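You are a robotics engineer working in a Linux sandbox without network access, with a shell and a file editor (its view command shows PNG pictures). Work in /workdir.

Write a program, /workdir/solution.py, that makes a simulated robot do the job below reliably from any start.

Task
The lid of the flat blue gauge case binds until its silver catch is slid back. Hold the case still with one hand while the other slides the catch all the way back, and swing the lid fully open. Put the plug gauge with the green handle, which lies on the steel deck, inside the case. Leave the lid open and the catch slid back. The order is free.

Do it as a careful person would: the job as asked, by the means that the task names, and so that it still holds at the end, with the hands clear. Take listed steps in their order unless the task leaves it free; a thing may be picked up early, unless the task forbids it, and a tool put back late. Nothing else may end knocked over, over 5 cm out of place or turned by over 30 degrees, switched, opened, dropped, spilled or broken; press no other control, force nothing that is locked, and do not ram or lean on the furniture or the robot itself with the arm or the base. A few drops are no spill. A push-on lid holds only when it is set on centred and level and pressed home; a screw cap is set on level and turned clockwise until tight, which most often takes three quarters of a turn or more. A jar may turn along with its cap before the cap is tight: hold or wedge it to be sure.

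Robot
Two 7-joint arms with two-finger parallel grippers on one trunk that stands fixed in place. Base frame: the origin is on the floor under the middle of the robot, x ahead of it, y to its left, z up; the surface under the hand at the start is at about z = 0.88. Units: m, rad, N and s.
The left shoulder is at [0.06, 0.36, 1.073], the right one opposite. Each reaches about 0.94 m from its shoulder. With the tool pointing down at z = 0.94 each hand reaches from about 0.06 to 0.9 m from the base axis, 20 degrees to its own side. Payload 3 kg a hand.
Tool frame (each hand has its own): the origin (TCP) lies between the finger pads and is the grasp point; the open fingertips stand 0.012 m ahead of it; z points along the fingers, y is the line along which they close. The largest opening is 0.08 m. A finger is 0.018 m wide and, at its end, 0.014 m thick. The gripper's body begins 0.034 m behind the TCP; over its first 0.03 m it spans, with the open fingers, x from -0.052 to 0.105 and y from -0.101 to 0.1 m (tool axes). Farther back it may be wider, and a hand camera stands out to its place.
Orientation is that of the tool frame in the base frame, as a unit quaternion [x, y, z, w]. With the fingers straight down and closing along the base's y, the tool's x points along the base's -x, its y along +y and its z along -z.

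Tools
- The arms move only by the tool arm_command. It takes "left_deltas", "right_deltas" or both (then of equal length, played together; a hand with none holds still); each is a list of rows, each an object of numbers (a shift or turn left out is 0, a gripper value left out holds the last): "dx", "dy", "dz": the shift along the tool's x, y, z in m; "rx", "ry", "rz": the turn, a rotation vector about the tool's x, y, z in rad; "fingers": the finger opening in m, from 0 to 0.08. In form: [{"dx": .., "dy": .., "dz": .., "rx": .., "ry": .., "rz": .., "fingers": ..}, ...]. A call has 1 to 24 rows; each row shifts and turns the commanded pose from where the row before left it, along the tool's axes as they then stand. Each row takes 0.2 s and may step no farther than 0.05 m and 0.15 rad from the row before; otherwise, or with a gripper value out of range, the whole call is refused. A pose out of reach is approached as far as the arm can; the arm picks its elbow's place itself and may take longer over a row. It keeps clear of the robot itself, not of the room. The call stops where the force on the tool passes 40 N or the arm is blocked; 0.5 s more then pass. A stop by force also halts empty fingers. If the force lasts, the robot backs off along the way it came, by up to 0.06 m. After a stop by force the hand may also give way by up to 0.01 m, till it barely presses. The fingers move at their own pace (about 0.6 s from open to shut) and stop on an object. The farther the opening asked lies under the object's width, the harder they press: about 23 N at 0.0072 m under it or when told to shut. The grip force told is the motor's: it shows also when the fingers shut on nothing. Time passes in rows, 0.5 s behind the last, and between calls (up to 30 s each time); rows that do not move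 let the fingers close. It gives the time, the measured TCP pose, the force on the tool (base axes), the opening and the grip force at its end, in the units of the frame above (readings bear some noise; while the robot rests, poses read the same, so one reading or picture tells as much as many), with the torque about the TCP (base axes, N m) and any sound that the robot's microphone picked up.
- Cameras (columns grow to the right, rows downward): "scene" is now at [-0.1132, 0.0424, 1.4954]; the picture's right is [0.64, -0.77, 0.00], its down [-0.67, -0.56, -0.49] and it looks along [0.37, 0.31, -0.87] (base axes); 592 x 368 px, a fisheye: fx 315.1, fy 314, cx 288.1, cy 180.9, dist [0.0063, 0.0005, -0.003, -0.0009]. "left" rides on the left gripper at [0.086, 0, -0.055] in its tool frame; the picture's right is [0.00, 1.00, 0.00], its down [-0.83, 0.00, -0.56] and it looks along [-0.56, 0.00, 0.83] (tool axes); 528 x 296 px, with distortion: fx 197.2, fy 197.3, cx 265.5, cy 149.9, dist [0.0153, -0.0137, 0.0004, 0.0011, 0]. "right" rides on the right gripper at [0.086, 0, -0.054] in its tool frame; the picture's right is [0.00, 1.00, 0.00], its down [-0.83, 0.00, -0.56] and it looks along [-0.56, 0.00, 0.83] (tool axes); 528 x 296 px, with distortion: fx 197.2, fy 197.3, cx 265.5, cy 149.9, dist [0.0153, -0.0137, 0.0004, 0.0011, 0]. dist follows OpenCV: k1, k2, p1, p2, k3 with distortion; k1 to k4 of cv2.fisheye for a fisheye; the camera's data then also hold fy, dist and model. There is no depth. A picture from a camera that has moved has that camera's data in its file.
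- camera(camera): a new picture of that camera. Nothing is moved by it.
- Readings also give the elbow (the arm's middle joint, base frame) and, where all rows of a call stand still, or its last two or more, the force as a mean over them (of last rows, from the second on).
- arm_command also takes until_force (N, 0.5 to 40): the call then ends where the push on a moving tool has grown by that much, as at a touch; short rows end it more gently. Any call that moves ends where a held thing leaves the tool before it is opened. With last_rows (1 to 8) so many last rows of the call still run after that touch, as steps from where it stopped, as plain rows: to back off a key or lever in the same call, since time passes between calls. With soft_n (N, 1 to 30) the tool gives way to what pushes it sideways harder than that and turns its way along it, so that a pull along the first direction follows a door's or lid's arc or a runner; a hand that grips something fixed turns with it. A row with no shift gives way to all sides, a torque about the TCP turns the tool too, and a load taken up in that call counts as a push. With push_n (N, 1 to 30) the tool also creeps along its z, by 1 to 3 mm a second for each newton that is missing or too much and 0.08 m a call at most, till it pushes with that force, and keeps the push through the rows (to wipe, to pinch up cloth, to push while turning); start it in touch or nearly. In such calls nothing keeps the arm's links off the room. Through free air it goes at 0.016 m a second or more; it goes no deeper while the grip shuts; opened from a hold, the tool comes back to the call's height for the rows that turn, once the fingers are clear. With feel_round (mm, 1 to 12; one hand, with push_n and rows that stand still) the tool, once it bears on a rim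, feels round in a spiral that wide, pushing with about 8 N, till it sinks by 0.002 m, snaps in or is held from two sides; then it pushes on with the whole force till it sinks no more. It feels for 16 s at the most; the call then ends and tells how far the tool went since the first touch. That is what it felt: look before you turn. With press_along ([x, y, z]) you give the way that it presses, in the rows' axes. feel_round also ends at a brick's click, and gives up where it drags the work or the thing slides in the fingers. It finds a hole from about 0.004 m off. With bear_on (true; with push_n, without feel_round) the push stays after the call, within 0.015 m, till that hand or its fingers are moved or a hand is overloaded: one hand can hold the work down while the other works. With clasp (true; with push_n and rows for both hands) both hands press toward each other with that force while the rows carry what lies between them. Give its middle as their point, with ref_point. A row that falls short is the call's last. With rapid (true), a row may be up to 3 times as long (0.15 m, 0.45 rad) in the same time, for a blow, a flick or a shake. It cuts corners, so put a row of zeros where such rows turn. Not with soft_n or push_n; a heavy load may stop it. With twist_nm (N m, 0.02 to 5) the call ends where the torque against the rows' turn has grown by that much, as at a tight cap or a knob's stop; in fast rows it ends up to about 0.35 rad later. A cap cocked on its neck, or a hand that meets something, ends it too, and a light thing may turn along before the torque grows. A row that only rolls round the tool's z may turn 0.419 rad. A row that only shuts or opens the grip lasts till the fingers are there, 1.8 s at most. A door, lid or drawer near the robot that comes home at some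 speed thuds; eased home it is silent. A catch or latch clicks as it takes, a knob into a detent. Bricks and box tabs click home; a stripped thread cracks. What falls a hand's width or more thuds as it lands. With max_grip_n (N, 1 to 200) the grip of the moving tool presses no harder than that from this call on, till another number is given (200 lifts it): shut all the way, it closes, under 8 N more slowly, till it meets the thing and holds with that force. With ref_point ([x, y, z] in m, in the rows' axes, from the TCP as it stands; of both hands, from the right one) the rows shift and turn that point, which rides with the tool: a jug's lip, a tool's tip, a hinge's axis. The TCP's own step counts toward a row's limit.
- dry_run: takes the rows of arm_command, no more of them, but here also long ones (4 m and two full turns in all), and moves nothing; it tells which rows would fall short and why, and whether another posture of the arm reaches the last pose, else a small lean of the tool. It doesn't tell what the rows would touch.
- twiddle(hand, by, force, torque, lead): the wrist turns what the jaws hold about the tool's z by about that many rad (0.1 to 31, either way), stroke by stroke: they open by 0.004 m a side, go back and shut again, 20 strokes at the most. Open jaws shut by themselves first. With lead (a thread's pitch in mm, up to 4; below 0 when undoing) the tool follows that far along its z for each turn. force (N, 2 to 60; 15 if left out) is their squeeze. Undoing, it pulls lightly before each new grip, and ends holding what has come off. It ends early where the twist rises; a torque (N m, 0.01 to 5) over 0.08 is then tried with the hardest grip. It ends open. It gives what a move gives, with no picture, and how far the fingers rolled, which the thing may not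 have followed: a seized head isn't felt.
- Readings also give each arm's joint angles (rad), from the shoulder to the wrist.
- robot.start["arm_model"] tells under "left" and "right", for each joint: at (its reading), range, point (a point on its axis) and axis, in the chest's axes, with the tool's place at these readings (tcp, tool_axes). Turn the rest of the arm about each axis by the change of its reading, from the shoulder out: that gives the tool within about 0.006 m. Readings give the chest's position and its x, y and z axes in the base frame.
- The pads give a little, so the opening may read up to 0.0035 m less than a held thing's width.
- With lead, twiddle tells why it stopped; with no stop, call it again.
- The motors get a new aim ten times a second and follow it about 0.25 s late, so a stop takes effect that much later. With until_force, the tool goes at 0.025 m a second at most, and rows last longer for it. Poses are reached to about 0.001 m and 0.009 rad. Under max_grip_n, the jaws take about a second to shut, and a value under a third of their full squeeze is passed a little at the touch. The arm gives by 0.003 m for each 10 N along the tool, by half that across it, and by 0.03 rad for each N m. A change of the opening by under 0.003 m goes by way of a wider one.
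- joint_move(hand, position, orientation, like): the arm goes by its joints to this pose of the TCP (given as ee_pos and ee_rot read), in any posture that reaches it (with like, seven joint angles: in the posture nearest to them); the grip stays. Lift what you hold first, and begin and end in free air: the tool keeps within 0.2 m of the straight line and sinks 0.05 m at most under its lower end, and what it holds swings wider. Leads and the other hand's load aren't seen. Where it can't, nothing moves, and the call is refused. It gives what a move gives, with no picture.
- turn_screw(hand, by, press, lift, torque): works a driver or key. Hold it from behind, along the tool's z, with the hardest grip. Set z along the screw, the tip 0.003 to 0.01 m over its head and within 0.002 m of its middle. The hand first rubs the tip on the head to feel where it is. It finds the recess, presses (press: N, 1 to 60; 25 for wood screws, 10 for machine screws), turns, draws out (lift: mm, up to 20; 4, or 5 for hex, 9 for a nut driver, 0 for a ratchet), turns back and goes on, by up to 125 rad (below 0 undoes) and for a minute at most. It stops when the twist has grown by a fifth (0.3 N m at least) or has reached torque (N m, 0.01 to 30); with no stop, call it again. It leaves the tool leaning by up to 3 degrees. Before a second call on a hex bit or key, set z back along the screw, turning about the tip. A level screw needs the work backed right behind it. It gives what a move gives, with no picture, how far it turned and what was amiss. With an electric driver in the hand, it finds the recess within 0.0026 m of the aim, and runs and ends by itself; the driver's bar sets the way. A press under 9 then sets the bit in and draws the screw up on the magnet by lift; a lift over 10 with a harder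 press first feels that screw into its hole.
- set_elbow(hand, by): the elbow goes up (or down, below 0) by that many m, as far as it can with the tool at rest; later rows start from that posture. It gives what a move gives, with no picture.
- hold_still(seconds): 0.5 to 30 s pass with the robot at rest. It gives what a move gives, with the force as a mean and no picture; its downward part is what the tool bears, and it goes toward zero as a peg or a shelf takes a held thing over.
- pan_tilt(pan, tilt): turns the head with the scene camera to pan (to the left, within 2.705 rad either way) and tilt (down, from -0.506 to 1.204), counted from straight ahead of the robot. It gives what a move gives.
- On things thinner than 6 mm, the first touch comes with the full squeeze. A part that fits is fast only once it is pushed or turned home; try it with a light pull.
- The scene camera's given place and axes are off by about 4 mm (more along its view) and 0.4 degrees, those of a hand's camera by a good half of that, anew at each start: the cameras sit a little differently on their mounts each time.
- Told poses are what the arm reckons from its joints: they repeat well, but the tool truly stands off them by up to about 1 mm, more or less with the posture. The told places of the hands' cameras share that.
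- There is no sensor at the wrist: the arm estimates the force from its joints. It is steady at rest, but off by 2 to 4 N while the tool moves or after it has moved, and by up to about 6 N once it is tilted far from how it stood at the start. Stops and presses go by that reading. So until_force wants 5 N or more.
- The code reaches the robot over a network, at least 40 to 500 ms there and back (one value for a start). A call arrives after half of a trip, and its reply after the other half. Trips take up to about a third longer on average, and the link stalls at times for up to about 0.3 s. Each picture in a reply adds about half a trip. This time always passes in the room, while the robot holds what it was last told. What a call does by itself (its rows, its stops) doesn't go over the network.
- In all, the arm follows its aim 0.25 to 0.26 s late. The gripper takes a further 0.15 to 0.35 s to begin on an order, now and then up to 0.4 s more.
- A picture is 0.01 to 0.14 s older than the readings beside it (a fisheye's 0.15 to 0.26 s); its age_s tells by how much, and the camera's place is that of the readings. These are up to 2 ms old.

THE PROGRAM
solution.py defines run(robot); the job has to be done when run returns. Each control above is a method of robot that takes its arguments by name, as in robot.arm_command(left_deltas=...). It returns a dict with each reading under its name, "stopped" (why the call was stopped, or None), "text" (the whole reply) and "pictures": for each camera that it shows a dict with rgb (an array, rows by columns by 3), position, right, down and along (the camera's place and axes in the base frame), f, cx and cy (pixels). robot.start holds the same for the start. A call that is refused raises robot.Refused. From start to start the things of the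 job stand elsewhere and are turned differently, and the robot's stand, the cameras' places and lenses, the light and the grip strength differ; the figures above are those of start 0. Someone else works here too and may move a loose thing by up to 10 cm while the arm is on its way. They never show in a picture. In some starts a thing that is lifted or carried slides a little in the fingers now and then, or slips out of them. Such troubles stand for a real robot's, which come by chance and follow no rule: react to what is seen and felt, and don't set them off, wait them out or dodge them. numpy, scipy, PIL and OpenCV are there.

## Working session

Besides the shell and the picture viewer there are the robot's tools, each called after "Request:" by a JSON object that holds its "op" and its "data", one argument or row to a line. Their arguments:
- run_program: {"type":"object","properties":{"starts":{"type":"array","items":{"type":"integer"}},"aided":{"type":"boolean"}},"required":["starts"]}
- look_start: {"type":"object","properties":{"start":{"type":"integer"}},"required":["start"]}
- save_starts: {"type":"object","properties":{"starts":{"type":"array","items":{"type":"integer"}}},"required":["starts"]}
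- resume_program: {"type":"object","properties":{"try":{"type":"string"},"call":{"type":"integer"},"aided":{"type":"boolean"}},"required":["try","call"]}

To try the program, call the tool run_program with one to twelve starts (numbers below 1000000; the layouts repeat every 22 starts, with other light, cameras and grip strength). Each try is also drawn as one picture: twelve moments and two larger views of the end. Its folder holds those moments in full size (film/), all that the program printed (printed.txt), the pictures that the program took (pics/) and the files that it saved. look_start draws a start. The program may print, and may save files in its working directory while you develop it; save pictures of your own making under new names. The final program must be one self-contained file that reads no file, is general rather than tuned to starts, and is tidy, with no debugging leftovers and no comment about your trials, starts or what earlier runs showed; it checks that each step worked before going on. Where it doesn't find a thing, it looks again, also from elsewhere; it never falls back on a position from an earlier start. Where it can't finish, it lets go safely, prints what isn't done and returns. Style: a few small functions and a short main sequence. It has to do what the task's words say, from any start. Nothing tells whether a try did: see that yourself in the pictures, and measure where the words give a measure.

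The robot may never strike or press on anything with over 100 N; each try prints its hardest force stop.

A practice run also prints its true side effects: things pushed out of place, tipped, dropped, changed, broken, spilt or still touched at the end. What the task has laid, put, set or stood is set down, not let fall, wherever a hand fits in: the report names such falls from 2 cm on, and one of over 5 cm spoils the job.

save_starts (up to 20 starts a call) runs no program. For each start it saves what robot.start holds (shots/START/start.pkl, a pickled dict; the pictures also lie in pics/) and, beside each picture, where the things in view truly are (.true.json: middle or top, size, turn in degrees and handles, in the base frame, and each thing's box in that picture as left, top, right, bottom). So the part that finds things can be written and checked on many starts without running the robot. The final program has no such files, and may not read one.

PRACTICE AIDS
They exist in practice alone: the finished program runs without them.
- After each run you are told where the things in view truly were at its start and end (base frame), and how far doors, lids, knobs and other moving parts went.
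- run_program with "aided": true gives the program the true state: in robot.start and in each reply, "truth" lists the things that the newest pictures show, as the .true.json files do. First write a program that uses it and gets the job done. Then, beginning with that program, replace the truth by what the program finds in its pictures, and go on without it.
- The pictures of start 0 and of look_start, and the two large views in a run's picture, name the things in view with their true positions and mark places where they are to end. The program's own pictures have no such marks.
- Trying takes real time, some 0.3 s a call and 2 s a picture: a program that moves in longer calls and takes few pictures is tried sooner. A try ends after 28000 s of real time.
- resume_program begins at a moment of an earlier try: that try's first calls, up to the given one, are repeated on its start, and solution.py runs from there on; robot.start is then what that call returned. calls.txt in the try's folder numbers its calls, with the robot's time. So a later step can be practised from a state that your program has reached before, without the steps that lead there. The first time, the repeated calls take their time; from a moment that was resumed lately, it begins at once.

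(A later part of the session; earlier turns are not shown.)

Request:
{"op": "run_program", "data": {
  "starts": [0,1,2,3,5,8,9,12,13,15,17,18],
  "aided": true
}}

```text
start 0: the program ran to its end; ended at 139 s after 68 calls; force stops 0; side effects: none; picture: runs/023_start0/film.png
truly, at the start (base frame, m): blue gauge case middle [0.465, 0.109, 0.894], turned -106.0 degrees; gauge case catch middle [0.446, 0.042, 0.905], slid to 0.0 (shut 0.0, open 0.022); gauge case lid middle [0.465, 0.107, 0.913], turned to -0.0 degrees (shut 0.0, open 105.0); green plug gauge middle [0.534, 0.398, 0.887], turned 35.0 degrees; belt emergency stop middle [0.455, 0.69, 0.961], slid to 0.0 (shut 0.0, open 0.008); belt speed dial middle [0.545, 0.69, 0.946], turned to 0.0 degrees (shut -90.0, open 90.0); empty graphite tray middle [0.768, -0.17, 0.883], turned -180.0 degrees; right lane switch middle [0.545, 0.785, 0.943], turned to 0.0 degrees (shut -45.0, open 45.0)
truly, at the end (base frame, m): blue gauge case middle [0.468, 0.116, 0.894], turned -106.0 degrees; gauge case catch middle [0.428, 0.055, 0.905], slid to 0.022 (shut 0.0, open 0.022); gauge case lid middle [0.492, 0.199, 0.972], turned to 104.5 degrees (shut 0.0, open 105.0); green plug gauge middle [0.534, 0.398, 0.887], turned 35.0 degrees; belt emergency stop middle [0.455, 0.69, 0.961], slid to 0.0 (shut 0.0, open 0.008); belt speed dial middle [0.545, 0.69, 0.946], turned to 0.0 degrees (shut -90.0, open 90.0); right lane switch middle [0.545, 0.785, 0.943], turned to 0.0 degrees (shut -45.0, open 45.0)
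truly, parts that move: gauge case catch slides from 0 (shut) to 22 (open) mm: 0 at the start, 0 to 22 on the way, 22 at the end; gauge case lid turns from 0 (shut) to 105 (open) degrees: -0 at the start, -0 to 104.5 on the way, 104.5 at the end; belt emergency stop slides from 0 (shut) to 8 (open) mm: 0 at the start, 0 to 0 on the way, 0 at the end; belt speed dial turns from -90 (shut) to 90 (open) degrees: 0 at the start, 0 to 0 on the way, 0 at the end; right lane switch turns from -45 (shut) to 45 (open) degrees: 0 at the start, 0 to 0 on the way, 0 at the end
stow_gauge: the left arm cannot reach its work
stow_gauge: the left arm cannot reach its work
stow_gauge: the left arm cannot reach its work
stow_gauge: the left arm cannot reach its work
stow_gauge: the left arm cannot reach its work
stow_gauge: the left arm cannot reach its work
stow_gauge: the left arm cannot reach its work
stow_gauge: the left arm cannot reach its work
Not done: stow_gauge

start 1: the program ran to its end; ended at 151 s after 81 calls; force stops 0; side effects: none; picture: runs/023_start1/film.png
truly, at the start (base frame, m): blue gauge case middle [0.522, -0.135, 0.894], turned 8.0 degrees; gauge case catch middle [0.591, -0.126, 0.905], slid to 0.0 (shut 0.0, open 0.022); gauge case lid middle [0.523, -0.134, 0.913], turned to -0.0 degrees (shut 0.0, open 105.0); green plug gauge middle [0.619, 0.474, 0.887], turned -171.0 degrees; empty graphite tray middle [0.768, -0.12, 0.883], turned -180.0 degrees
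truly, at the end (base frame, m): blue gauge case middle [0.508, -0.139, 0.894], turned 7.0 degrees; gauge case catch middle [0.58, -0.152, 0.905], slid to 0.0216 (shut 0.0, open 0.022); gauge case lid middle [0.423, -0.149, 0.971], turned to 104.6 degrees (shut 0.0, open 105.0); green plug gauge middle [0.491, -0.099, 0.89], turned 128.0 degrees; belt emergency stop middle [0.455, 0.74, 0.961], slid to 0.0 (shut 0.0, open 0.008); belt speed dial middle [0.545, 0.74, 0.946], turned to 0.0 degrees (shut -90.0, open 90.0); right lane switch middle [0.545, 0.835, 0.943], turned to 0.0 degrees (shut -45.0, open 45.0)
truly, parts that move: gauge case catch slides from 0 (shut) to 22 (open) mm: 0 at the start, 0 to 21.9 on the way, 21.6 at the end; gauge case lid turns from 0 (shut) to 105 (open) degrees: -0 at the start, -0 to 104.6 on the way, 104.6 at the end; belt emergency stop slides from 0 (shut) to 8 (open) mm: 0 at the start, 0 to 0 on the way, 0 at the end; belt speed dial turns from -90 (shut) to 90 (open) degrees: 0 at the start, 0 to 0 on the way, 0 at the end; right lane switch turns from -45 (shut) to 45 (open) degrees: 0 at the start, 0 to 0 on the way, 0 at the end; left lane switch turns from -45 (shut) to 45 (open) degrees: 0 at the start, 0 to 0 on the way, 0 at the end
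#   plan_pull ('left', [0.99, 0.16, 0.0], [0.615, 0.485, 0.908], [-0.09, 0.0, 0.0]) 0.0s
free_gauge: the gauge lay in a tight spot
Done.

start 2: the program ran to its end; ended at 121 s after 67 calls; force stops 0; side effects: none; picture: runs/023_start2/film.png
truly, at the start (base frame, m): blue gauge case middle [0.495, -0.184, 0.894], turned -165.0 degrees; gauge case catch middle [0.427, -0.202, 0.905], slid to 0.0 (shut 0.0, open 0.022); gauge case lid middle [0.494, -0.185, 0.913], turned to -0.0 degrees (shut 0.0, open 105.0); green plug gauge middle [0.609, 0.236, 0.887], turned 11.0 degrees
truly, at the end (base frame, m): blue gauge case middle [0.503, -0.18, 0.894], turned -166.0 degrees; gauge case catch middle [0.43, -0.176, 0.905], slid to 0.0207 (shut 0.0, open 0.022); gauge case lid middle [0.587, -0.16, 0.971], turned to 105.0 degrees (shut 0.0, open 105.0); green plug gauge middle [0.499, -0.134, 0.89], turned 73.0 degrees; belt emergency stop middle [0.505, 0.64, 0.961], slid to 0.0 (shut 0.0, open 0.008); belt speed dial middle [0.595, 0.64, 0.946], turned to 0.0 degrees (shut -90.0, open 90.0); right lane switch middle [0.595, 0.735, 0.943], turned to 0.0 degrees (shut -45.0, open 45.0)
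truly, parts that move: gauge case catch slides from 0 (shut) to 22 (open) mm: 0 at the start, 0 to 21.5 on the way, 20.7 at the end; gauge case lid turns from 0 (shut) to 105 (open) degrees: -0 at the start, -0 to 105 on the way, 105 at the end; belt emergency stop slides from 0 (shut) to 8 (open) mm: 0 at the start, 0 to 0 on the way, 0 at the end; belt speed dial turns from -90 (shut) to 90 (open) degrees: 0 at the start, 0 to 0 on the way, 0 at the end; right lane switch turns from -45 (shut) to 45 (open) degrees: 0 at the start, 0 to 0 on the way, 0 at the end
Done.

start 3: the program ran to its end; ended at 154 s after 92 calls; force stops 0; side effects: none; picture: runs/023_start3/film.png
truly, at the start (base frame, m): blue gauge case middle [0.46, -0.063, 0.894], turned 101.0 degrees; gauge case catch middle [0.447, 0.006, 0.905], slid to 0.0 (shut 0.0, open 0.022); gauge case lid middle [0.459, -0.062, 0.913], turned to -0.0 degrees (shut 0.0, open 105.0); green plug gauge middle [0.484, 0.082, 0.887], turned 125.0 degrees; empty graphite tray middle [0.718, -0.22, 0.883], turned -180.0 degrees; pressed iron ring middle [0.91, 0.08, 0.888], turned -140.0 degrees
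truly, at the end (base frame, m): blue gauge case middle [0.466, -0.071, 0.894], turned 100.0 degrees; gauge case catch middle [0.475, 0.001, 0.905], slid to 0.0211 (shut 0.0, open 0.022); gauge case lid middle [0.48, -0.156, 0.971], turned to 104.9 degrees (shut 0.0, open 105.0); green plug gauge middle [0.429, -0.086, 0.89], turned 41.0 degrees; belt emergency stop middle [0.405, 0.64, 0.961], slid to 0.0 (shut 0.0, open 0.008); belt speed dial middle [0.495, 0.64, 0.946], turned to 0.0 degrees (shut -90.0, open 90.0); right lane switch middle [0.495, 0.735, 0.943], turned to 0.0 degrees (shut -45.0, open 45.0); left lane switch middle [0.495, 0.815, 0.943], turned to 0.0 degrees (shut -45.0, open 45.0)
truly, parts that move: gauge case catch slides from 0 (shut) to 22 (open) mm: 0 at the start, 0 to 21.1 on the way, 21.1 at the end; gauge case lid turns from 0 (shut) to 105 (open) degrees: -0 at the start, -0 to 104.9 on the way, 104.9 at the end; belt emergency stop slides from 0 (shut) to 8 (open) mm: 0 at the start, 0 to 0 on the way, 0 at the end; belt speed dial turns from -90 (shut) to 90 (open) degrees: 0 at the start, 0 to 0 on the way, 0 at the end; right lane switch turns from -45 (shut) to 45 (open) degrees: 0 at the start, 0 to 0 on the way, 0 at the end; left lane switch turns from -45 (shut) to 45 (open) degrees: 0 at the start, 0 to 0 on the way, 0 at the end
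#   plan_pull ('right', [0.49, -0.87, 0.0], [0.44, 0.097, 0.908], [-0.026, 0.015, 0.0]) 0.0s
stow_gauge: the fingers did not get down around the gauge
Done.

start 5: the program ran to its end; ended at 131 s after 67 calls; force stops 0; side effects: none; picture: runs/023_start5/film.png
truly, at the start (base frame, m): blue gauge case middle [0.488, -0.029, 0.894], turned 113.0 degrees; gauge case catch middle [0.46, 0.035, 0.905], slid to 0.0 (shut 0.0, open 0.022); gauge case lid middle [0.486, -0.028, 0.913], turned to -0.0 degrees (shut 0.0, open 105.0); green plug gauge middle [0.543, 0.563, 0.887], turned 19.0 degrees; empty graphite tray middle [0.818, -0.17, 0.883], turned -180.0 degrees
truly, at the end (base frame, m): blue gauge case middle [0.494, -0.035, 0.894], turned 112.0 degrees; gauge case catch middle [0.487, 0.038, 0.905], slid to 0.022 (shut 0.0, open 0.022); gauge case lid middle [0.525, -0.115, 0.971], turned to 104.7 degrees (shut 0.0, open 105.0); green plug gauge middle [0.462, -0.057, 0.89], turned -127.0 degrees; belt emergency stop middle [0.505, 0.69, 0.961], slid to 0.0 (shut 0.0, open 0.008); belt speed dial middle [0.595, 0.69, 0.946], turned to 0.0 degrees (shut -90.0, open 90.0); right lane switch middle [0.595, 0.785, 0.943], turned to 0.0 degrees (shut -45.0, open 45.0)
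truly, parts that move: gauge case catch slides from 0 (shut) to 22 (open) mm: 0 at the start, 0 to 22 on the way, 22 at the end; gauge case lid turns from 0 (shut) to 105 (open) degrees: -0 at the start, -0 to 104.7 on the way, 104.7 at the end; belt emergency stop slides from 0 (shut) to 8 (open) mm: 0 at the start, 0 to 0 on the way, 0 at the end; belt speed dial turns from -90 (shut) to 90 (open) degrees: 0 at the start, 0 to 0 on the way, 0 at the end; right lane switch turns from -45 (shut) to 45 (open) degrees: 0 at the start, 0 to 0 on the way, 0 at the end; left lane switch turns from -45 (shut) to 45 (open) degrees: 0 at the start, 0 to 0 on the way, 0 at the end
Done.

start 8: the program ran to its end; ended at 251 s after 129 calls; force stops 0; side effects: green plug gauge was let fall 4 cm into its place; picture: runs/023_start8/film.png
truly, at the start (base frame, m): blue gauge case middle [0.433, 0.2, 0.894], turned -129.0 degrees; gauge case catch middle [0.389, 0.146, 0.905], slid to 0.0 (shut 0.0, open 0.022); gauge case lid middle [0.433, 0.199, 0.913], turned to -0.0 degrees (shut 0.0, open 105.0); green plug gauge middle [0.608, 0.166, 0.887], turned 145.0 degrees; empty graphite tray middle [0.768, -0.12, 0.883], turned -180.0 degrees; belt emergency stop middle [0.455, 0.74, 0.961], slid to 0.0 (shut 0.0, open 0.008); belt speed dial middle [0.545, 0.74, 0.946], turned to 0.0 degrees (shut -90.0, open 90.0); right lane switch middle [0.545, 0.835, 0.943], turned to 0.0 degrees (shut -45.0, open 45.0)
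truly, at the end (base frame, m): blue gauge case middle [0.441, 0.208, 0.894], turned -129.0 degrees; gauge case catch middle [0.38, 0.168, 0.905], slid to 0.022 (shut 0.0, open 0.022); gauge case lid middle [0.495, 0.275, 0.971], turned to 105.0 degrees (shut 0.0, open 105.0); green plug gauge middle [0.45, 0.193, 0.89], turned 116.0 degrees; belt emergency stop middle [0.455, 0.74, 0.961], slid to 0.0 (shut 0.0, open 0.008); belt speed dial middle [0.545, 0.74, 0.946], turned to 0.0 degrees (shut -90.0, open 90.0); right lane switch middle [0.545, 0.835, 0.943], turned to 0.0 degrees (shut -45.0, open 45.0)
truly, parts that move: gauge case catch slides from 0 (shut) to 22 (open) mm: 0 at the start, 0 to 22 on the way, 22 at the end; gauge case lid turns from 0 (shut) to 105 (open) degrees: -0 at the start, -0 to 105 on the way, 105 at the end; belt emergency stop slides from 0 (shut) to 8 (open) mm: 0 at the start, 0 to 0 on the way, 0 at the end; belt speed dial turns from -90 (shut) to 90 (open) degrees: 0 at the start, 0 to 0 on the way, 0 at the end; right lane switch turns from -45 (shut) to 45 (open) degrees: 0 at the start, 0 to 0 on the way, 0 at the end
#   plan_pull ('left', [0.81, -0.59, 0.0], [0.615, 0.178, 0.908], [-0.045, -0.078, 0.0]) 0.0s
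free_gauge: the gauge lay in a tight spot
71 137.4 arm_c r stow_gauge/carry_gauge/move [0.5336, 0.1273, 0.9392] F [-0.3, -0.6, 0.1] w 0.0 22.5 STOP stopped in row 7 (right hand): the held thing left the tool; the commanded pose is now the
stow_gauge: the right hand did not get to where it was sent
#   plan_pull ('left', [0.78, -0.62, 0.0], [0.589, 0.088, 0.908], [-0.039, -0.022, 0.0]) 0.0s
stow_gauge: the gauge lay in a tight spot
102 202.4 arm_c r stow_gauge/carry_gauge/move [0.5092, 0.1308, 0.94] F [0.0, 0.0, 0.7] w 0.0 23.3 STOP stopped in row 9 (right hand): the held thing left the tool; the commanded pose is now the
stow_gauge: the right hand did not get to where it was sent
120 233.6 arm_c r stow_gauge/carry_gauge/move [0.477, 0.1902, 0.929] F [-1.4, -1.2, -0.3] w 0.0 23.1 STOP stopped in row 1 (right hand): the held thing left the tool; the commanded pose is now the
stow_gauge: the right hand did not get to where it was sent
Done.

start 9: the program ran to its end; ended at 157 s after 82 calls; force stops 0; side effects: none; picture: runs/023_start9/film.png
truly, at the start (base frame, m): blue gauge case middle [0.46, -0.189, 0.894], turned 114.0 degrees; gauge case catch middle [0.431, -0.125, 0.905], slid to 0.0 (shut 0.0, open 0.022); gauge case lid middle [0.458, -0.188, 0.913], turned to -0.0 degrees (shut 0.0, open 105.0); green plug gauge middle [0.424, 0.15, 0.887], turned 166.0 degrees
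truly, at the end (base frame, m): blue gauge case middle [0.47, -0.212, 0.894], turned 115.0 degrees; gauge case catch middle [0.461, -0.139, 0.905], slid to 0.0217 (shut 0.0, open 0.022); gauge case lid middle [0.505, -0.291, 0.971], turned to 105.0 degrees (shut 0.0, open 105.0); green plug gauge middle [0.505, -0.199, 0.89], turned -5.0 degrees; belt emergency stop middle [0.455, 0.69, 0.961], slid to 0.0 (shut 0.0, open 0.008); belt speed dial middle [0.545, 0.69, 0.946], turned to 0.0 degrees (shut -90.0, open 90.0); right lane switch middle [0.545, 0.785, 0.943], turned to 0.0 degrees (shut -45.0, open 45.0)
truly, parts that move: gauge case catch slides from 0 (shut) to 22 (open) mm: 0 at the start, 0 to 21.7 on the way, 21.7 at the end; gauge case lid turns from 0 (shut) to 105 (open) degrees: -0 at the start, -0 to 105 on the way, 105 at the end; belt emergency stop slides from 0 (shut) to 8 (open) mm: 0 at the start, 0 to 0 on the way, 0 at the end; belt speed dial turns from -90 (shut) to 90 (open) degrees: 0 at the start, 0 to 0 on the way, 0 at the end; right lane switch turns from -45 (shut) to 45 (open) degrees: 0 at the start, 0 to 0 on the way, 0 at the end
open_lid: the lid is not fully open
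Done.

start 12: the program ran to its end; ended at 126 s after 66 calls; force stops 0; side effects: none; picture: runs/023_start12/film.png
truly, at the start (base frame, m): blue gauge case middle [0.436, -0.38, 0.894], turned 135.0 degrees; gauge case catch middle [0.387, -0.331, 0.905], slid to 0.0 (shut 0.0, open 0.022); gauge case lid middle [0.435, -0.38, 0.913], turned to -0.0 degrees (shut 0.0, open 105.0); green plug gauge middle [0.39, -0.002, 0.887], turned -77.0 degrees
truly, at the end (base frame, m): blue gauge case middle [0.442, -0.387, 0.894], turned 136.0 degrees; gauge case catch middle [0.407, -0.322, 0.905], slid to 0.022 (shut 0.0, open 0.022); gauge case lid middle [0.503, -0.448, 0.971], turned to 105.0 degrees (shut 0.0, open 105.0); green plug gauge middle [0.474, -0.365, 0.89], turned -167.0 degrees; belt emergency stop middle [0.455, 0.69, 0.961], slid to 0.0 (shut 0.0, open 0.008); belt speed dial middle [0.545, 0.69, 0.946], turned to 0.0 degrees (shut -90.0, open 90.0); red plug gauge middle [0.422, -0.367, 0.89], turned 136.0 degrees; right lane switch middle [0.545, 0.785, 0.943], turned to 0.0 degrees (shut -45.0, open 45.0)
truly, parts that move: gauge case catch slides from 0 (shut) to 22 (open) mm: 0 at the start, 0 to 22 on the way, 22 at the end; gauge case lid turns from 0 (shut) to 105 (open) degrees: -0 at the start, -0 to 105 on the way, 105 at the end; belt emergency stop slides from 0 (shut) to 8 (open) mm: 0 at the start, 0 to 0 on the way, 0 at the end; belt speed dial turns from -90 (shut) to 90 (open) degrees: 0 at the start, 0 to 0 on the way, 0 at the end; right lane switch turns from -45 (shut) to 45 (open) degrees: 0 at the start, 0 to 0 on the way, 0 at the end
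Done.

start 13: the program ran to its end; ended at 116 s after 66 calls; force stops 0; side effects: none; picture: runs/023_start13/film.png
truly, at the start (base frame, m): blue gauge case middle [0.461, -0.099, 0.894], turned -2.0 degrees; gauge case catch middle [0.531, -0.101, 0.905], slid to 0.0 (shut 0.0, open 0.022); gauge case lid middle [0.462, -0.098, 0.913], turned to -0.0 degrees (shut 0.0, open 105.0); green plug gauge middle [0.528, 0.17, 0.887], turned 168.0 degrees
truly, at the end (base frame, m): blue gauge case middle [0.451, -0.102, 0.894], turned -3.0 degrees; gauge case catch middle [0.52, -0.127, 0.905], slid to 0.0218 (shut 0.0, open 0.022); gauge case lid middle [0.365, -0.097, 0.971], turned to 105.0 degrees (shut 0.0, open 105.0); green plug gauge middle [0.445, -0.057, 0.89], turned -62.0 degrees; belt emergency stop middle [0.505, 0.64, 0.961], slid to 0.0 (shut 0.0, open 0.008); belt speed dial middle [0.595, 0.64, 0.946], turned to 0.0 degrees (shut -90.0, open 90.0); right lane switch middle [0.595, 0.735, 0.943], turned to 0.0 degrees (shut -45.0, open 45.0)
truly, parts that move: gauge case catch slides from 0 (shut) to 22 (open) mm: 0 at the start, 0 to 22 on the way, 21.8 at the end; gauge case lid turns from 0 (shut) to 105 (open) degrees: -0 at the start, -0 to 105 on the way, 105 at the end; belt emergency stop slides from 0 (shut) to 8 (open) mm: 0 at the start, 0 to 0 on the way, 0 at the end; belt speed dial turns from -90 (shut) to 90 (open) degrees: 0 at the start, 0 to 0 on the way, 0 at the end; right lane switch turns from -45 (shut) to 45 (open) degrees: 0 at the start, 0 to 0 on the way, 0 at the end
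Done.

start 15: the program ran to its end; ended at 107 s after 68 calls; force stops 0; side effects: none; picture: runs/023_start15/film.png
truly, at the start (base frame, m): blue gauge case middle [0.515, -0.317, 0.894], turned -154.0 degrees; gauge case catch middle [0.452, -0.348, 0.905], slid to 0.0 (shut 0.0, open 0.022); gauge case lid middle [0.514, -0.319, 0.913], turned to -0.0 degrees (shut 0.0, open 105.0); green plug gauge middle [0.5, 0.216, 0.887], turned -62.0 degrees; empty graphite tray middle [0.768, -0.22, 0.883], turned -180.0 degrees
truly, at the end (base frame, m): blue gauge case middle [0.523, -0.312, 0.894], turned -155.0 degrees; gauge case catch middle [0.451, -0.323, 0.905], slid to 0.0211 (shut 0.0, open 0.022); gauge case lid middle [0.602, -0.276, 0.971], turned to 104.8 degrees (shut 0.0, open 105.0); green plug gauge middle [0.5, 0.216, 0.887], turned -62.0 degrees; belt emergency stop middle [0.455, 0.64, 0.961], slid to 0.0 (shut 0.0, open 0.008); belt speed dial middle [0.545, 0.64, 0.946], turned to 0.0 degrees (shut -90.0, open 90.0); right lane switch middle [0.545, 0.735, 0.943], turned to 0.0 degrees (shut -45.0, open 45.0); red plug gauge middle [0.498, -0.324, 0.89], turned -155.0 degrees; left lane switch middle [0.545, 0.815, 0.943], turned to 0.0 degrees (shut -45.0, open 45.0)
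truly, parts that move: gauge case catch slides from 0 (shut) to 22 (open) mm: 0 at the start, 0 to 21.1 on the way, 21.1 at the end; gauge case lid turns from 0 (shut) to 105 (open) degrees: -0 at the start, -0 to 104.8 on the way, 104.8 at the end; belt emergency stop slides from 0 (shut) to 8 (open) mm: 0 at the start, 0 to 0 on the way, 0 at the end; belt speed dial turns from -90 (shut) to 90 (open) degrees: 0 at the start, 0 to 0 on the way, 0 at the end; right lane switch turns from -45 (shut) to 45 (open) degrees: 0 at the start, 0 to 0 on the way, 0 at the end; left lane switch turns from -45 (shut) to 45 (open) degrees: 0 at the start, 0 to 0 on the way, 0 at the end
stow_gauge: the left arm cannot reach its work
stow_gauge: the left arm cannot reach its work
stow_gauge: the left arm cannot reach its work
stow_gauge: the left arm cannot reach its work
stow_gauge: the left arm cannot reach its work
stow_gauge: the left arm cannot reach its work
stow_gauge: the left arm cannot reach its work
stow_gauge: the left arm cannot reach its work
Not done: stow_gauge

start 17: the program ran to its end; ended at 168 s after 93 calls; force stops 0; side effects: none; picture: runs/023_start17/film.png
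truly, at the start (base frame, m): blue gauge case middle [0.455, -0.123, 0.894], turned -158.0 degrees; gauge case catch middle [0.39, -0.149, 0.905], slid to 0.0 (shut 0.0, open 0.022); gauge case lid middle [0.454, -0.125, 0.913], turned to -0.0 degrees (shut 0.0, open 105.0); green plug gauge middle [0.49, 0.192, 0.887], turned 44.0 degrees; empty graphite tray middle [0.768, -0.22, 0.883], turned -180.0 degrees
truly, at the end (base frame, m): blue gauge case middle [0.464, -0.121, 0.894], turned -159.0 degrees; gauge case catch middle [0.391, -0.126, 0.905], slid to 0.022 (shut 0.0, open 0.022); gauge case lid middle [0.545, -0.091, 0.971], turned to 104.8 degrees (shut 0.0, open 105.0); green plug gauge middle [0.46, -0.085, 0.89], turned 81.0 degrees; belt emergency stop middle [0.455, 0.64, 0.961], slid to 0.0 (shut 0.0, open 0.008); belt speed dial middle [0.545, 0.64, 0.946], turned to 0.0 degrees (shut -90.0, open 90.0); right lane switch middle [0.545, 0.735, 0.943], turned to 0.0 degrees (shut -45.0, open 45.0); left lane switch middle [0.545, 0.815, 0.943], turned to 0.0 degrees (shut -45.0, open 45.0)
truly, parts that move: gauge case catch slides from 0 (shut) to 22 (open) mm: 0 at the start, 0 to 22 on the way, 22 at the end; gauge case lid turns from 0 (shut) to 105 (open) degrees: -0 at the start, -0 to 104.8 on the way, 104.8 at the end; belt emergency stop slides from 0 (shut) to 8 (open) mm: 0 at the start, 0 to 0 on the way, 0 at the end; belt speed dial turns from -90 (shut) to 90 (open) degrees: 0 at the start, 0 to 0 on the way, 0 at the end; right lane switch turns from -45 (shut) to 45 (open) degrees: 0 at the start, 0 to 0 on the way, 0 at the end; left lane switch turns from -45 (shut) to 45 (open) degrees: 0 at the start, 0 to 0 on the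 way, 0 at the end
#   plan_pull ('left', [-0.89, -0.45, 0.0], [0.555, 0.241, 0.908], [0.0, -0.015, 0.0]) 0.0s
stow_gauge: the fingers did not get down around the gauge
Done.

start 18: the program ran to its end; ended at 108 s after 66 calls; force stops 0; side effects: none; picture: runs/023_start18/film.png
truly, at the start (base frame, m): blue gauge case middle [0.451, -0.104, 0.894], turned 83.0 degrees; gauge case catch middle [0.46, -0.035, 0.905], slid to 0.0 (shut 0.0, open 0.022); gauge case lid middle [0.45, -0.103, 0.913], turned to -0.0 degrees (shut 0.0, open 105.0); green plug gauge middle [0.49, 0.044, 0.887], turned 54.0 degrees; empty graphite tray middle [0.718, -0.17, 0.883], turned -180.0 degrees
truly, at the end (base frame, m): blue gauge case middle [0.457, -0.11, 0.894], turned 82.0 degrees; gauge case catch middle [0.488, -0.044, 0.905], slid to 0.0211 (shut 0.0, open 0.022); gauge case lid middle [0.444, -0.195, 0.971], turned to 105.0 degrees (shut 0.0, open 105.0); green plug gauge middle [0.411, -0.116, 0.89], turned -157.0 degrees; belt emergency stop middle [0.405, 0.69, 0.961], slid to 0.0 (shut 0.0, open 0.008); belt speed dial middle [0.495, 0.69, 0.946], turned to 0.0 degrees (shut -90.0, open 90.0); right lane switch middle [0.495, 0.785, 0.943], turned to 0.0 degrees (shut -45.0, open 45.0); left lane switch middle [0.495, 0.865, 0.943], turned to 0.0 degrees (shut -45.0, open 45.0)
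truly, parts that move: gauge case catch slides from 0 (shut) to 22 (open) mm: 0 at the start, 0 to 21.2 on the way, 21.1 at the end; gauge case lid turns from 0 (shut) to 105 (open) degrees: -0 at the start, -0 to 105 on the way, 105 at the end; belt emergency stop slides from 0 (shut) to 8 (open) mm: 0 at the start, 0 to 0 on the way, 0 at the end; belt speed dial turns from -90 (shut) to 90 (open) degrees: 0 at the start, 0 to 0 on the way, 0 at the end; right lane switch turns from -45 (shut) to 45 (open) degrees: 0 at the start, 0 to 0 on the way, 0 at the end; left lane switch turns from -45 (shut) to 45 (open) degrees: 0 at the start, 0 to 0 on the way, 0 at the end
Done.
```

```bash
cd /workdir; for s in 0 15; do echo == $s; grep -n "plan_carry\|stow_gauge" runs/023_start$s/log.txt | head -14 | cut -c1-260; done; for s in 2 3 15 18 5; do echo == $s; grep "slide_catch\|find_catch\|fit_case" runs/023_start$s/log.txt | head -28 | cut -c1-220; done
```

```text
== 0
45:#   plan_carry ('left', 127, [[0.532, 0.399, 0.94], [0.641, 0.222, 0.94], [0.597, 0.048, 0.94], [0.507, 0.112, 0.94]]) 1.0s
74:#   plan_carry ('left', 127, [[0.532, 0.399, 0.94], [0.645, 0.228, 0.94], [0.601, 0.054, 0.94], [0.511, 0.118, 0.94]]) 1.2s
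75:47 98.0 arm_c l stow_gauge/carry_gauge/grasp_gauge/grip [0.3393, 0.5504, 1.2204] F [-1.0, 1.9, -0.4] w 0.0297 0.0 
76:stow_gauge: the left arm cannot reach its work
83:#   plan_carry ('left', 127, [[0.531, 0.401, 0.94], [0.645, 0.228, 0.94], [0.601, 0.054, 0.94], [0.511, 0.118, 0.94]]) 1.0s
84:50 103.6 arm_c l stow_gauge/carry_gauge/grasp_gauge/grip [0.3393, 0.5504, 1.2204] F [-1.6, 1.8, -0.2] w 0.0297 0.0 
85:stow_gauge: the left arm cannot reach its work
92:#   plan_carry ('left', 127, [[0.532, 0.399, 0.94], [0.644, 0.228, 0.94], [0.601, 0.054, 0.94], [0.51, 0.117, 0.94]]) 1.1s
93:53 109.4 arm_c l stow_gauge/carry_gauge/grasp_gauge/grip [0.3393, 0.5504, 1.2204] F [-1.0, 2.0, 0.2] w 0.0297 0.0 
94:stow_gauge: the left arm cannot reach its work
101:#   plan_carry ('left', 125, [[0.533, 0.4, 0.94], [0.644, 0.229, 0.94], [0.601, 0.054, 0.94], [0.511, 0.117, 0.94]]) 1.1s
102:56 115.0 arm_c l stow_gauge/carry_gauge/grasp_gauge/grip [0.3393, 0.5504, 1.2204] F [-2.0, 2.2, 0.9] w 0.0297 0.1 
103:stow_gauge: the left arm cannot reach its work
110:#   plan_carry ('left', 126, [[0.532, 0.399, 0.94], [0.645, 0.228, 0.94], [0.601, 0.054, 0.94], [0.511, 0.118, 0.94]]) 1.0s
== 15
45:#   plan_carry ('left', 204, [[0.485, 0.212, 0.94], [0.404, -0.144, 0.94], [0.51, -0.271, 0.94]]) 0.2s
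74:#   plan_carry ('left', 203, [[0.484, 0.212, 0.94], [0.437, -0.193, 0.94], [0.519, -0.267, 0.94]]) 0.2s
75:47 78.0 arm_c l stow_gauge/carry_gauge/grasp_gauge/grip [0.3399, 0.5502, 1.22] F [1.1, -0.9, 0.2] w 0.03 0.0 
76:stow_gauge: the left arm cannot reach its work
83:#   plan_carry ('left', 205, [[0.483, 0.211, 0.94], [0.412, -0.142, 0.94], [0.519, -0.267, 0.94]]) 0.2s
84:50 81.9 arm_c l stow_gauge/carry_gauge/grasp_gauge/grip [0.3399, 0.5502, 1.22] F [0.6, -1.0, 0.1] w 0.03 0.1 
85:stow_gauge: the left arm cannot reach its work
92:#   plan_carry ('left', 25, [[0.505, 0.222, 0.94], [0.412, -0.142, 0.94], [0.519, -0.268, 0.94]]) 0.2s
93:53 86.0 arm_c l stow_gauge/carry_gauge/grasp_gauge/grip [0.3399, 0.5502, 1.22] F [0.6, -1.1, 0.0] w 0.03 0.0 
94:stow_gauge: the left arm cannot reach its work
101:#   plan_carry ('left', 203, [[0.484, 0.212, 0.94], [0.437, -0.193, 0.94], [0.519, -0.268, 0.94]]) 0.2s
102:56 90.1 arm_c l stow_gauge/carry_gauge/grasp_gauge/grip [0.3399, 0.5502, 1.22] F [0.6, -0.7, 0.3] w 0.03 0.1 
103:stow_gauge: the left arm cannot reach its work
110:#   plan_carry ('left', 203, [[0.484, 0.212, 0.94], [0.437, -0.193, 0.94], [0.519, -0.268, 0.94]]) 0.3s
== 2
5 8.8 arm_c l slide_catch/hold_case/grip [0.3394, 0.5499, 1.22] F [-1.5, -0.4, 0.5] w 0.0 31.5 
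6 12.9 joint l slide_catch/hold_case/begin [0.5277, -0.125, 1.0495] F [-0.5, 1.9, -0.2] w 0.0 32.1 
7 PIC 1 left slide_catch/hold_case case [0.495, -0.184, 0.894] -165.0 0 catch 0.0 lid -0.0 green [0.609, 0.236, 0.887] 101.0 0
#   fit_case ([0.4941, -0.1848, -165.6, 0.0], 0.96) 0.1s
8 14.2 arm_c l slide_catch/hold_case/move [0.5244, -0.1312, 0.9804] F [-2.4, 1.6, 0.4] w 0.0 32.3 
9 PIC 2 left slide_catch/hold_case case [0.495, -0.184, 0.894] -165.0 0 catch 0.0 lid -0.0 green [0.609, 0.236, 0.887] 101.0 0
#   fit_case ([0.493, -0.1848, -165.6, 0.0], 0.92) 0.1s
10 15.4 arm_c l slide_catch/hold_case/move [0.5223, -0.1314, 0.9523] F [-2.3, 2.7, 2.0] w 0.0 31.9 
11 17.3 arm_c l slide_catch/hold_case/ease [0.5221, -0.1311, 0.936] F [-2.7, 1.5, 1.5] w 0.0 32.6 
12 19.1 arm_c l slide_catch/hold_case [0.5233, -0.1312, 0.9305] F [-7.6, 3.6, 24.0] w 0.0 31.4 
13 20.9 arm_c r slide_catch/grip [0.3391, -0.5496, 1.2204] F [0.2, -0.1, 0.1] w 0.0253 0.1 
14 24.1 joint r slide_catch/begin [0.3903, -0.2104, 1.0398] F [-1.3, -1.9, 0.5] w 0.0253 0.1 
15 PIC 3 right slide_catch case [0.496, -0.185, 0.894] -165.0 0 catch 0.0 lid -0.0 green [0.609, 0.236, 0.887] 101.0 0
#   fit_case ([0.4987, -0.1849, -165.1, 0.0], 0.93) 0.1s
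#   find_catch 0.0003 0.0s
16 25.9 arm_c r slide_catch/move [0.4233, -0.203, 0.9527] F [-2.7, -1.5, -0.1] w 0.0253 0.1 
17 27.9 arm_c r slide_catch/ease [0.4276, -0.2013, 0.9349] F [-1.8, -1.9, -0.3] w 0.0253 0.0 
18 29.6 arm_c r slide_catch/grip [0.4276, -0.201, 0.9346] F [-1.3, -1.4, 0.4] w 0.0047 42.1 
19 34.1 arm_c r slide_catch [0.4216, -0.1794, 0.9346] F [-4.3, -1.1, -0.4] w 0.0047 41.9 STOP stopped in row 19 (right hand): the force on the tool changed by as much as was asked; the
20 35.6 arm_c r slide_catch/grip [0.4215, -0.1799, 0.9348] F [-2.1, -1.3, -0.4] w 0.0248 0.0 
21 37.8 arm_c r slide_catch/move [0.3979, -0.209, 1.0392] F [-1.5, -1.7, 0.4] w 0.0248 0.0 
22 PIC 4 right slide_catch case [0.495, -0.184, 0.894] -167.0 0 catch 0.0207 lid -0.0 green [0.609, 0.236, 0.887] 101.0 0
#   fit_case ([0.498, -0.1839, -166.2, 0.0], 0.92) 0.1s
#   find_catch 0.0207 0.0s
#   fit_case ([0.4971, -0.1815, -166.0, 0.0], 0.95) 0.1s
#   fit_case ([0.4965, -0.1817, -166.0, 0.0], 0.94) 0.1s
#   fit_case ([0.5044, -0.1801, -165.9, 104.6], 0.89) 0.1s
#   fit_case ([0.5023, -0.1784, -166.1, 105.0], 0.9) 0.1s
== 3
5 8.6 arm_c r slide_catch/hold_case/grip [0.3397, -0.5502, 1.2198] F [0.1, 0.6, -0.5] w 0.0 18.3 
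6 11.5 joint r slide_catch/hold_case/begin [0.5312, -0.0996, 1.0496] F [0.3, -1.5, -0.8] w 0.0 18.1 
7 PIC 1 right slide_catch/hold_case case [0.46, -0.063, 0.894] 101.0 0 catch 0.0 lid -0.0 green [0.484, 0.082, 0.887] 215.0 0
#   fit_case ([0.4596, -0.0644, 100.1, 0.0], 0.95) 0.1s
8 12.8 arm_c r slide_catch/hold_case/move [0.5109, -0.0981, 0.9813] F [-0.1, -1.3, -1.2] w 0.0 17.4 
9 PIC 2 right slide_catch/hold_case case [0.46, -0.063, 0.894] 101.0 0 catch 0.0 lid -0.0 green [0.484, 0.082, 0.887] 215.0 0
#   fit_case ([0.4598, -0.0645, 99.9, 0.0], 0.89) 0.1s
10 13.9 arm_c r slide_catch/hold_case/move [0.5109, -0.0982, 0.9504] F [0.9, -0.5, 0.2] w 0.0 17.8 
11 15.6 arm_c r slide_catch/hold_case/ease [0.5114, -0.0988, 0.9374] F [0.2, -0.4, -0.3] w 0.0 18.7 
12 17.4 arm_c r slide_catch/hold_case [0.512, -0.0989, 0.9304] F [-7.7, -2.2, 24.8] w 0.0 18.0 
13 19.0 arm_c l slide_catch/grip [0.3398, 0.5498, 1.2207] F [0.9, 0.6, -1.1] w 0.025 0.1 
14 21.8 joint l slide_catch/begin [0.4418, 0.0383, 1.0392] F [3.3, 0.8, -1.6] w 0.025 0.1 
15 PIC 3 left slide_catch case [0.461, -0.063, 0.894] 101.0 0 catch 0.0 lid -0.0 green [0.484, 0.082, 0.887] 215.0 0
#   fit_case ([0.4645, -0.067, 101.4, 0.0], 0.86) 0.1s
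#   find_catch 0.0 0.0s
16 24.1 arm_c l slide_catch/move [0.4505, 0.0117, 0.9536] F [2.5, -0.2, 0.1] w 0.025 0.1 
17 26.1 arm_c l slide_catch/ease [0.4519, 0.0042, 0.9338] F [3.4, 1.8, -0.9] w 0.025 0.1 
18 27.7 arm_c l slide_catch/grip [0.4525, 0.0043, 0.9341] F [2.4, 0.6, 0.6] w 0.0053 23.3 
19 32.1 arm_c l slide_catch [0.4731, 0.0085, 0.934] F [0.7, 0.4, -1.1] w 0.0053 22.6 STOP stopped in row 19 (left hand): the force on the tool changed by as much as was asked; the 
20 33.5 arm_c l slide_catch/grip [0.4737, 0.0085, 0.9331] F [0.1, 0.1, -0.9] w 0.0252 0.1 
21 34.9 arm_c l slide_catch/move [0.4445, 0.0362, 1.0393] F [0.7, 0.5, -2.1] w 0.0252 0.0 
22 PIC 4 left slide_catch case [0.464, -0.061, 0.894] 100.0 0 catch 0.0211 lid -0.0 green [0.484, 0.082, 0.887] 215.0 0
#   fit_case ([0.467, -0.0643, 100.1, 0.0], 0.85) 0.1s
#   find_catch 0.0207 0.0s
#   fit_case ([0.4643, -0.0644, 99.1, 0.0], 0.97) 0.1s
#   fit_case ([0.4625, -0.0644, 99.6, 0.0], 0.96) 0.1s
#   fit_case ([0.4642, -0.0724, 99.7, 104.8], 0.87) 0.3s
#   fit_case ([0.4677, -0.0701, 100.0, 105.0], 0.91) 0.1s
== 15
5 8.8 arm_c l slide_catch/hold_case/grip [0.3402, 0.5499, 1.2199] F [1.2, -0.6, 1.6] w 0.0 27.3 
6 12.4 joint l slide_catch/hold_case/begin [0.5366, -0.2532, 1.0497] F [0.2, -0.7, 3.4] w 0.0 26.9 
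7 PIC 1 left slide_catch/hold_case case [0.515, -0.317, 0.894] -154.0 0 catch 0.0 lid -0.0 green [0.5, 0.216, 0.887] 28.0 0
#   fit_case ([0.5146, -0.3178, -154.4, 0.0], 0.95) 0.1s
8 14.1 arm_c l slide_catch/hold_case/move [0.5341, -0.2589, 0.9804] F [-1.2, 0.2, 0.6] w 0.0 26.8 
9 PIC 2 left slide_catch/hold_case case [0.515, -0.317, 0.894] -154.0 0 catch 0.0 lid -0.0 green [0.5, 0.216, 0.887] 28.0 0
#   fit_case ([0.5141, -0.3184, -154.5, 0.0], 0.81) 0.1s
10 15.6 arm_c l slide_catch/hold_case/move [0.533, -0.2599, 0.9519] F [1.1, 0.7, 1.1] w 0.0 27.8 
11 17.5 arm_c l slide_catch/hold_case/ease [0.5333, -0.261, 0.9367] F [0.2, 0.5, 1.5] w 0.0 27.7 
12 19.4 arm_c l slide_catch/hold_case [0.5336, -0.261, 0.9306] F [-6.0, 5.8, 23.0] w 0.0 26.5 
13 21.3 arm_c r slide_catch/grip [0.3392, -0.55, 1.2202] F [0.5, 1.6, 1.9] w 0.0252 0.0 
14 23.5 joint r slide_catch/begin [0.4193, -0.3634, 1.0397] F [1.9, 1.0, 1.3] w 0.0252 0.1 
15 PIC 3 right slide_catch case [0.516, -0.318, 0.894] -155.0 0 catch 0.0 lid -0.0 green [0.5, 0.216, 0.887] 28.0 0
#   fit_case ([0.5148, -0.3167, -154.6, 0.0], 0.93) 0.1s
#   find_catch 0.0 0.0s
16 25.5 arm_c r slide_catch/move [0.4428, -0.3485, 0.953] F [-0.6, -0.1, 0.7] w 0.0252 0.1 
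17 27.6 arm_c r slide_catch/ease [0.4481, -0.3466, 0.9339] F [1.4, -0.7, 0.3] w 0.0252 0.1 
18 29.1 arm_c r slide_catch/grip [0.4477, -0.3464, 0.9343] F [1.2, -0.3, 0.1] w 0.0048 34.9 
19 32.9 arm_c r slide_catch [0.4391, -0.3292, 0.9345] F [0.3, -0.5, 0.6] w 0.0048 35.4 STOP stopped in row 16 (right hand): the force on the tool changed by as much as was asked; the
20 34.4 arm_c r slide_catch/grip [0.4395, -0.3298, 0.9341] F [0.8, 0.8, 1.2] w 0.0248 0.1 
21 36.4 arm_c r slide_catch/move [0.4203, -0.36, 1.0389] F [1.3, 1.4, -0.5] w 0.0248 0.0 
22 PIC 4 right slide_catch case [0.515, -0.318, 0.894] -155.0 0 catch 0.0211 lid -0.0 green [0.5, 0.216, 0.887] 28.0 0
#   fit_case ([0.5141, -0.3166, -155.3, 0.0], 0.92) 0.1s
#   find_catch 0.0212 0.0s
#   fit_case ([0.5161, -0.3142, -155.0, 0.0], 0.97) 0.1s
#   fit_case ([0.5163, -0.3142, -155.0, 0.0], 0.94) 0.1s
#   fit_case ([0.5236, -0.3104, -154.7, 105.1], 0.91) 0.1s
== 18
5 8.9 arm_c r slide_catch/hold_case/grip [0.3399, -0.5498, 1.22] F [1.0, -0.3, -0.2] w 0.0 17.6 
6 11.5 joint r slide_catch/hold_case/begin [0.4969, -0.1523, 1.0497] F [-0.7, -0.8, -1.9] w 0.0 17.0 
7 PIC 1 right slide_catch/hold_case case [0.451, -0.104, 0.894] 83.0 0 catch 0.0 lid -0.0 green [0.49, 0.044, 0.887] 144.0 0
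#   fit_case ([0.4521, -0.1044, 82.4, 0.0], 0.92) 0.1s
8 12.7 arm_c r slide_catch/hold_case/move [0.4901, -0.1527, 0.9809] F [-0.6, -0.9, -0.6] w 0.0 17.5 
9 PIC 2 right slide_catch/hold_case case [0.451, -0.104, 0.894] 83.0 0 catch 0.0 lid -0.0 green [0.49, 0.044, 0.887] 144.0 0
#   fit_case ([0.4525, -0.1037, 82.1, 0.0], 0.89) 0.1s
10 13.7 arm_c r slide_catch/hold_case/move [0.4912, -0.1516, 0.9512] F [-2.1, -0.2, -1.0] w 0.0 17.3 
11 15.3 arm_c r slide_catch/hold_case/ease [0.4904, -0.1518, 0.9362] F [-2.3, 0.2, 0.2] w 0.0 17.8 
12 17.1 arm_c r slide_catch/hold_case [0.4908, -0.1521, 0.9307] F [-8.1, -0.7, 23.6] w 0.0 17.4 
13 18.6 arm_c l slide_catch/grip [0.339, 0.5502, 1.2201] F [0.6, 0.5, 0.8] w 0.0255 0.1 
14 21.4 joint l slide_catch/begin [0.4663, 0.0005, 1.0393] F [0.0, 1.0, -0.2] w 0.0255 0.1 
15 PIC 3 left slide_catch case [0.452, -0.104, 0.894] 83.0 0 catch 0.0 lid -0.0 green [0.49, 0.044, 0.887] 144.0 0
#   fit_case ([0.4517, -0.1052, 82.8, 0.0], 0.92) 0.1s
#   find_catch 0.0 0.0s
16 22.8 arm_c l slide_catch/move [0.4628, -0.028, 0.954] F [0.5, 1.0, 0.6] w 0.0255 0.2 
17 24.8 arm_c l slide_catch/ease [0.4636, -0.0328, 0.9335] F [0.2, 0.5, 0.2] w 0.0255 0.0 
18 26.1 arm_c l slide_catch/grip [0.4633, -0.0327, 0.9339] F [0.7, 0.3, 0.6] w 0.0052 22.0 
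19 30.6 arm_c l slide_catch [0.4861, -0.035, 0.9339] F [0.3, 1.2, 0.6] w 0.0052 22.5 STOP stopped in row 19 (left hand): the force on the tool changed by as much as was asked; the 
20 31.9 arm_c l slide_catch/grip [0.4853, -0.0356, 0.9333] F [0.3, 0.4, 0.2] w 0.0252 0.0 
21 33.1 arm_c l slide_catch/move [0.4665, -0.0008, 1.0395] F [-0.9, 0.8, -0.5] w 0.0252 0.0 
22 PIC 4 left slide_catch case [0.455, -0.104, 0.894] 82.0 0 catch 0.0211 lid -0.0 green [0.49, 0.044, 0.887] 144.0 0
#   fit_case ([0.4546, -0.1056, 82.4, 0.0], 0.91) 0.1s
#   find_catch 0.0217 0.0s
#   fit_case ([0.4546, -0.105, 82.0, 0.0], 0.98) 0.1s
#   fit_case ([0.4551, -0.1053, 82.2, 0.0], 0.97) 0.2s
#   fit_case ([0.4545, -0.1097, 81.6, 104.9], 0.87) 0.1s
#   fit_case ([0.4541, -0.1116, 81.7, 105.0], 0.93) 0.1s
== 5
5 8.8 arm_c r slide_catch/hold_case/grip [0.3399, -0.5499, 1.2195] F [-0.7, -0.3, -0.8] w 0.0 25.2 
6 12.2 joint r slide_catch/hold_case/begin [0.5165, -0.0658, 1.0504] F [-0.6, 0.5, -0.4] w 0.0 25.8 
7 PIC 1 right slide_catch/hold_case case [0.488, -0.029, 0.894] 113.0 0 catch 0.0 lid -0.0 green [0.543, 0.563, 0.887] 109.0 0
#   fit_case ([0.49, -0.0304, 112.4, 0.0], 0.94) 0.1s
8 13.9 arm_c r slide_catch/hold_case/move [0.5056, -0.0716, 0.9794] F [-1.1, -0.4, 0.8] w 0.0 25.2 
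9 PIC 2 right slide_catch/hold_case case [0.488, -0.029, 0.894] 113.0 0 catch 0.0 lid -0.0 green [0.543, 0.563, 0.887] 109.0 0
#   fit_case ([0.4899, -0.0304, 113.1, 0.0], 0.85) 0.1s
10 15.4 arm_c r slide_catch/hold_case/move [0.5078, -0.0715, 0.9483] F [-0.4, -0.4, -0.9] w 0.0 25.8 
11 17.5 arm_c r slide_catch/hold_case/ease [0.508, -0.0712, 0.9333] F [-0.1, -0.7, -0.3] w 0.0 25.0 
12 19.4 arm_c r slide_catch/hold_case [0.5083, -0.0714, 0.931] F [-7.6, -2.4, 24.2] w 0.0 25.1 
13 21.2 arm_c l slide_catch/grip [0.3393, 0.5501, 1.2198] F [0.6, 0.0, -1.4] w 0.0247 0.0 
14 24.2 joint l slide_catch/begin [0.4481, 0.0662, 1.0392] F [1.6, -1.4, -1.3] w 0.0247 0.1 
15 PIC 3 left slide_catch case [0.488, -0.029, 0.894] 113.0 0 catch 0.0 lid -0.0 green [0.543, 0.563, 0.887] 109.0 0
#   fit_case ([0.4906, -0.0313, 114.0, 0.0], 0.92) 0.1s
#   find_catch 0.0 0.0s
16 26.1 arm_c l slide_catch/move [0.4603, 0.0413, 0.9536] F [-0.4, 1.4, -2.1] w 0.0247 0.0 
17 28.3 arm_c l slide_catch/ease [0.4628, 0.0357, 0.9339] F [-0.2, -1.1, -2.3] w 0.0247 0.0 
18 29.9 arm_c l slide_catch/grip [0.4624, 0.0357, 0.9342] F [0.0, -0.8, -2.9] w 0.0049 32.1 
19 34.7 arm_c l slide_catch [0.4858, 0.0454, 0.9341] F [-5.0, -5.9, -0.9] w 0.0049 32.3 
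20 36.7 arm_c l slide_catch/grip [0.4855, 0.0455, 0.9343] F [1.4, 0.0, -0.6] w 0.025 0.1 
21 38.0 arm_c l slide_catch/move [0.4522, 0.068, 1.0383] F [1.2, 0.4, -4.1] w 0.025 0.0 
22 PIC 4 left slide_catch case [0.492, -0.028, 0.894] 112.0 0 catch 0.022 lid -0.0 green [0.543, 0.563, 0.887] 109.0 0
#   fit_case ([0.493, -0.0295, 112.8, 0.0], 0.91) 0.1s
#   find_catch 0.0222 0.0s
#   fit_case ([0.4897, -0.0288, 112.0, 0.0], 0.96) 0.2s
#   fit_case ([0.49, -0.0289, 112.0, 0.0], 0.96) 0.1s
#   fit_case ([0.492, -0.0347, 112.5, 104.6], 0.87) 0.2s
#   fit_case ([0.4915, -0.0353, 112.7, 105.0], 0.89) 0.1s
```

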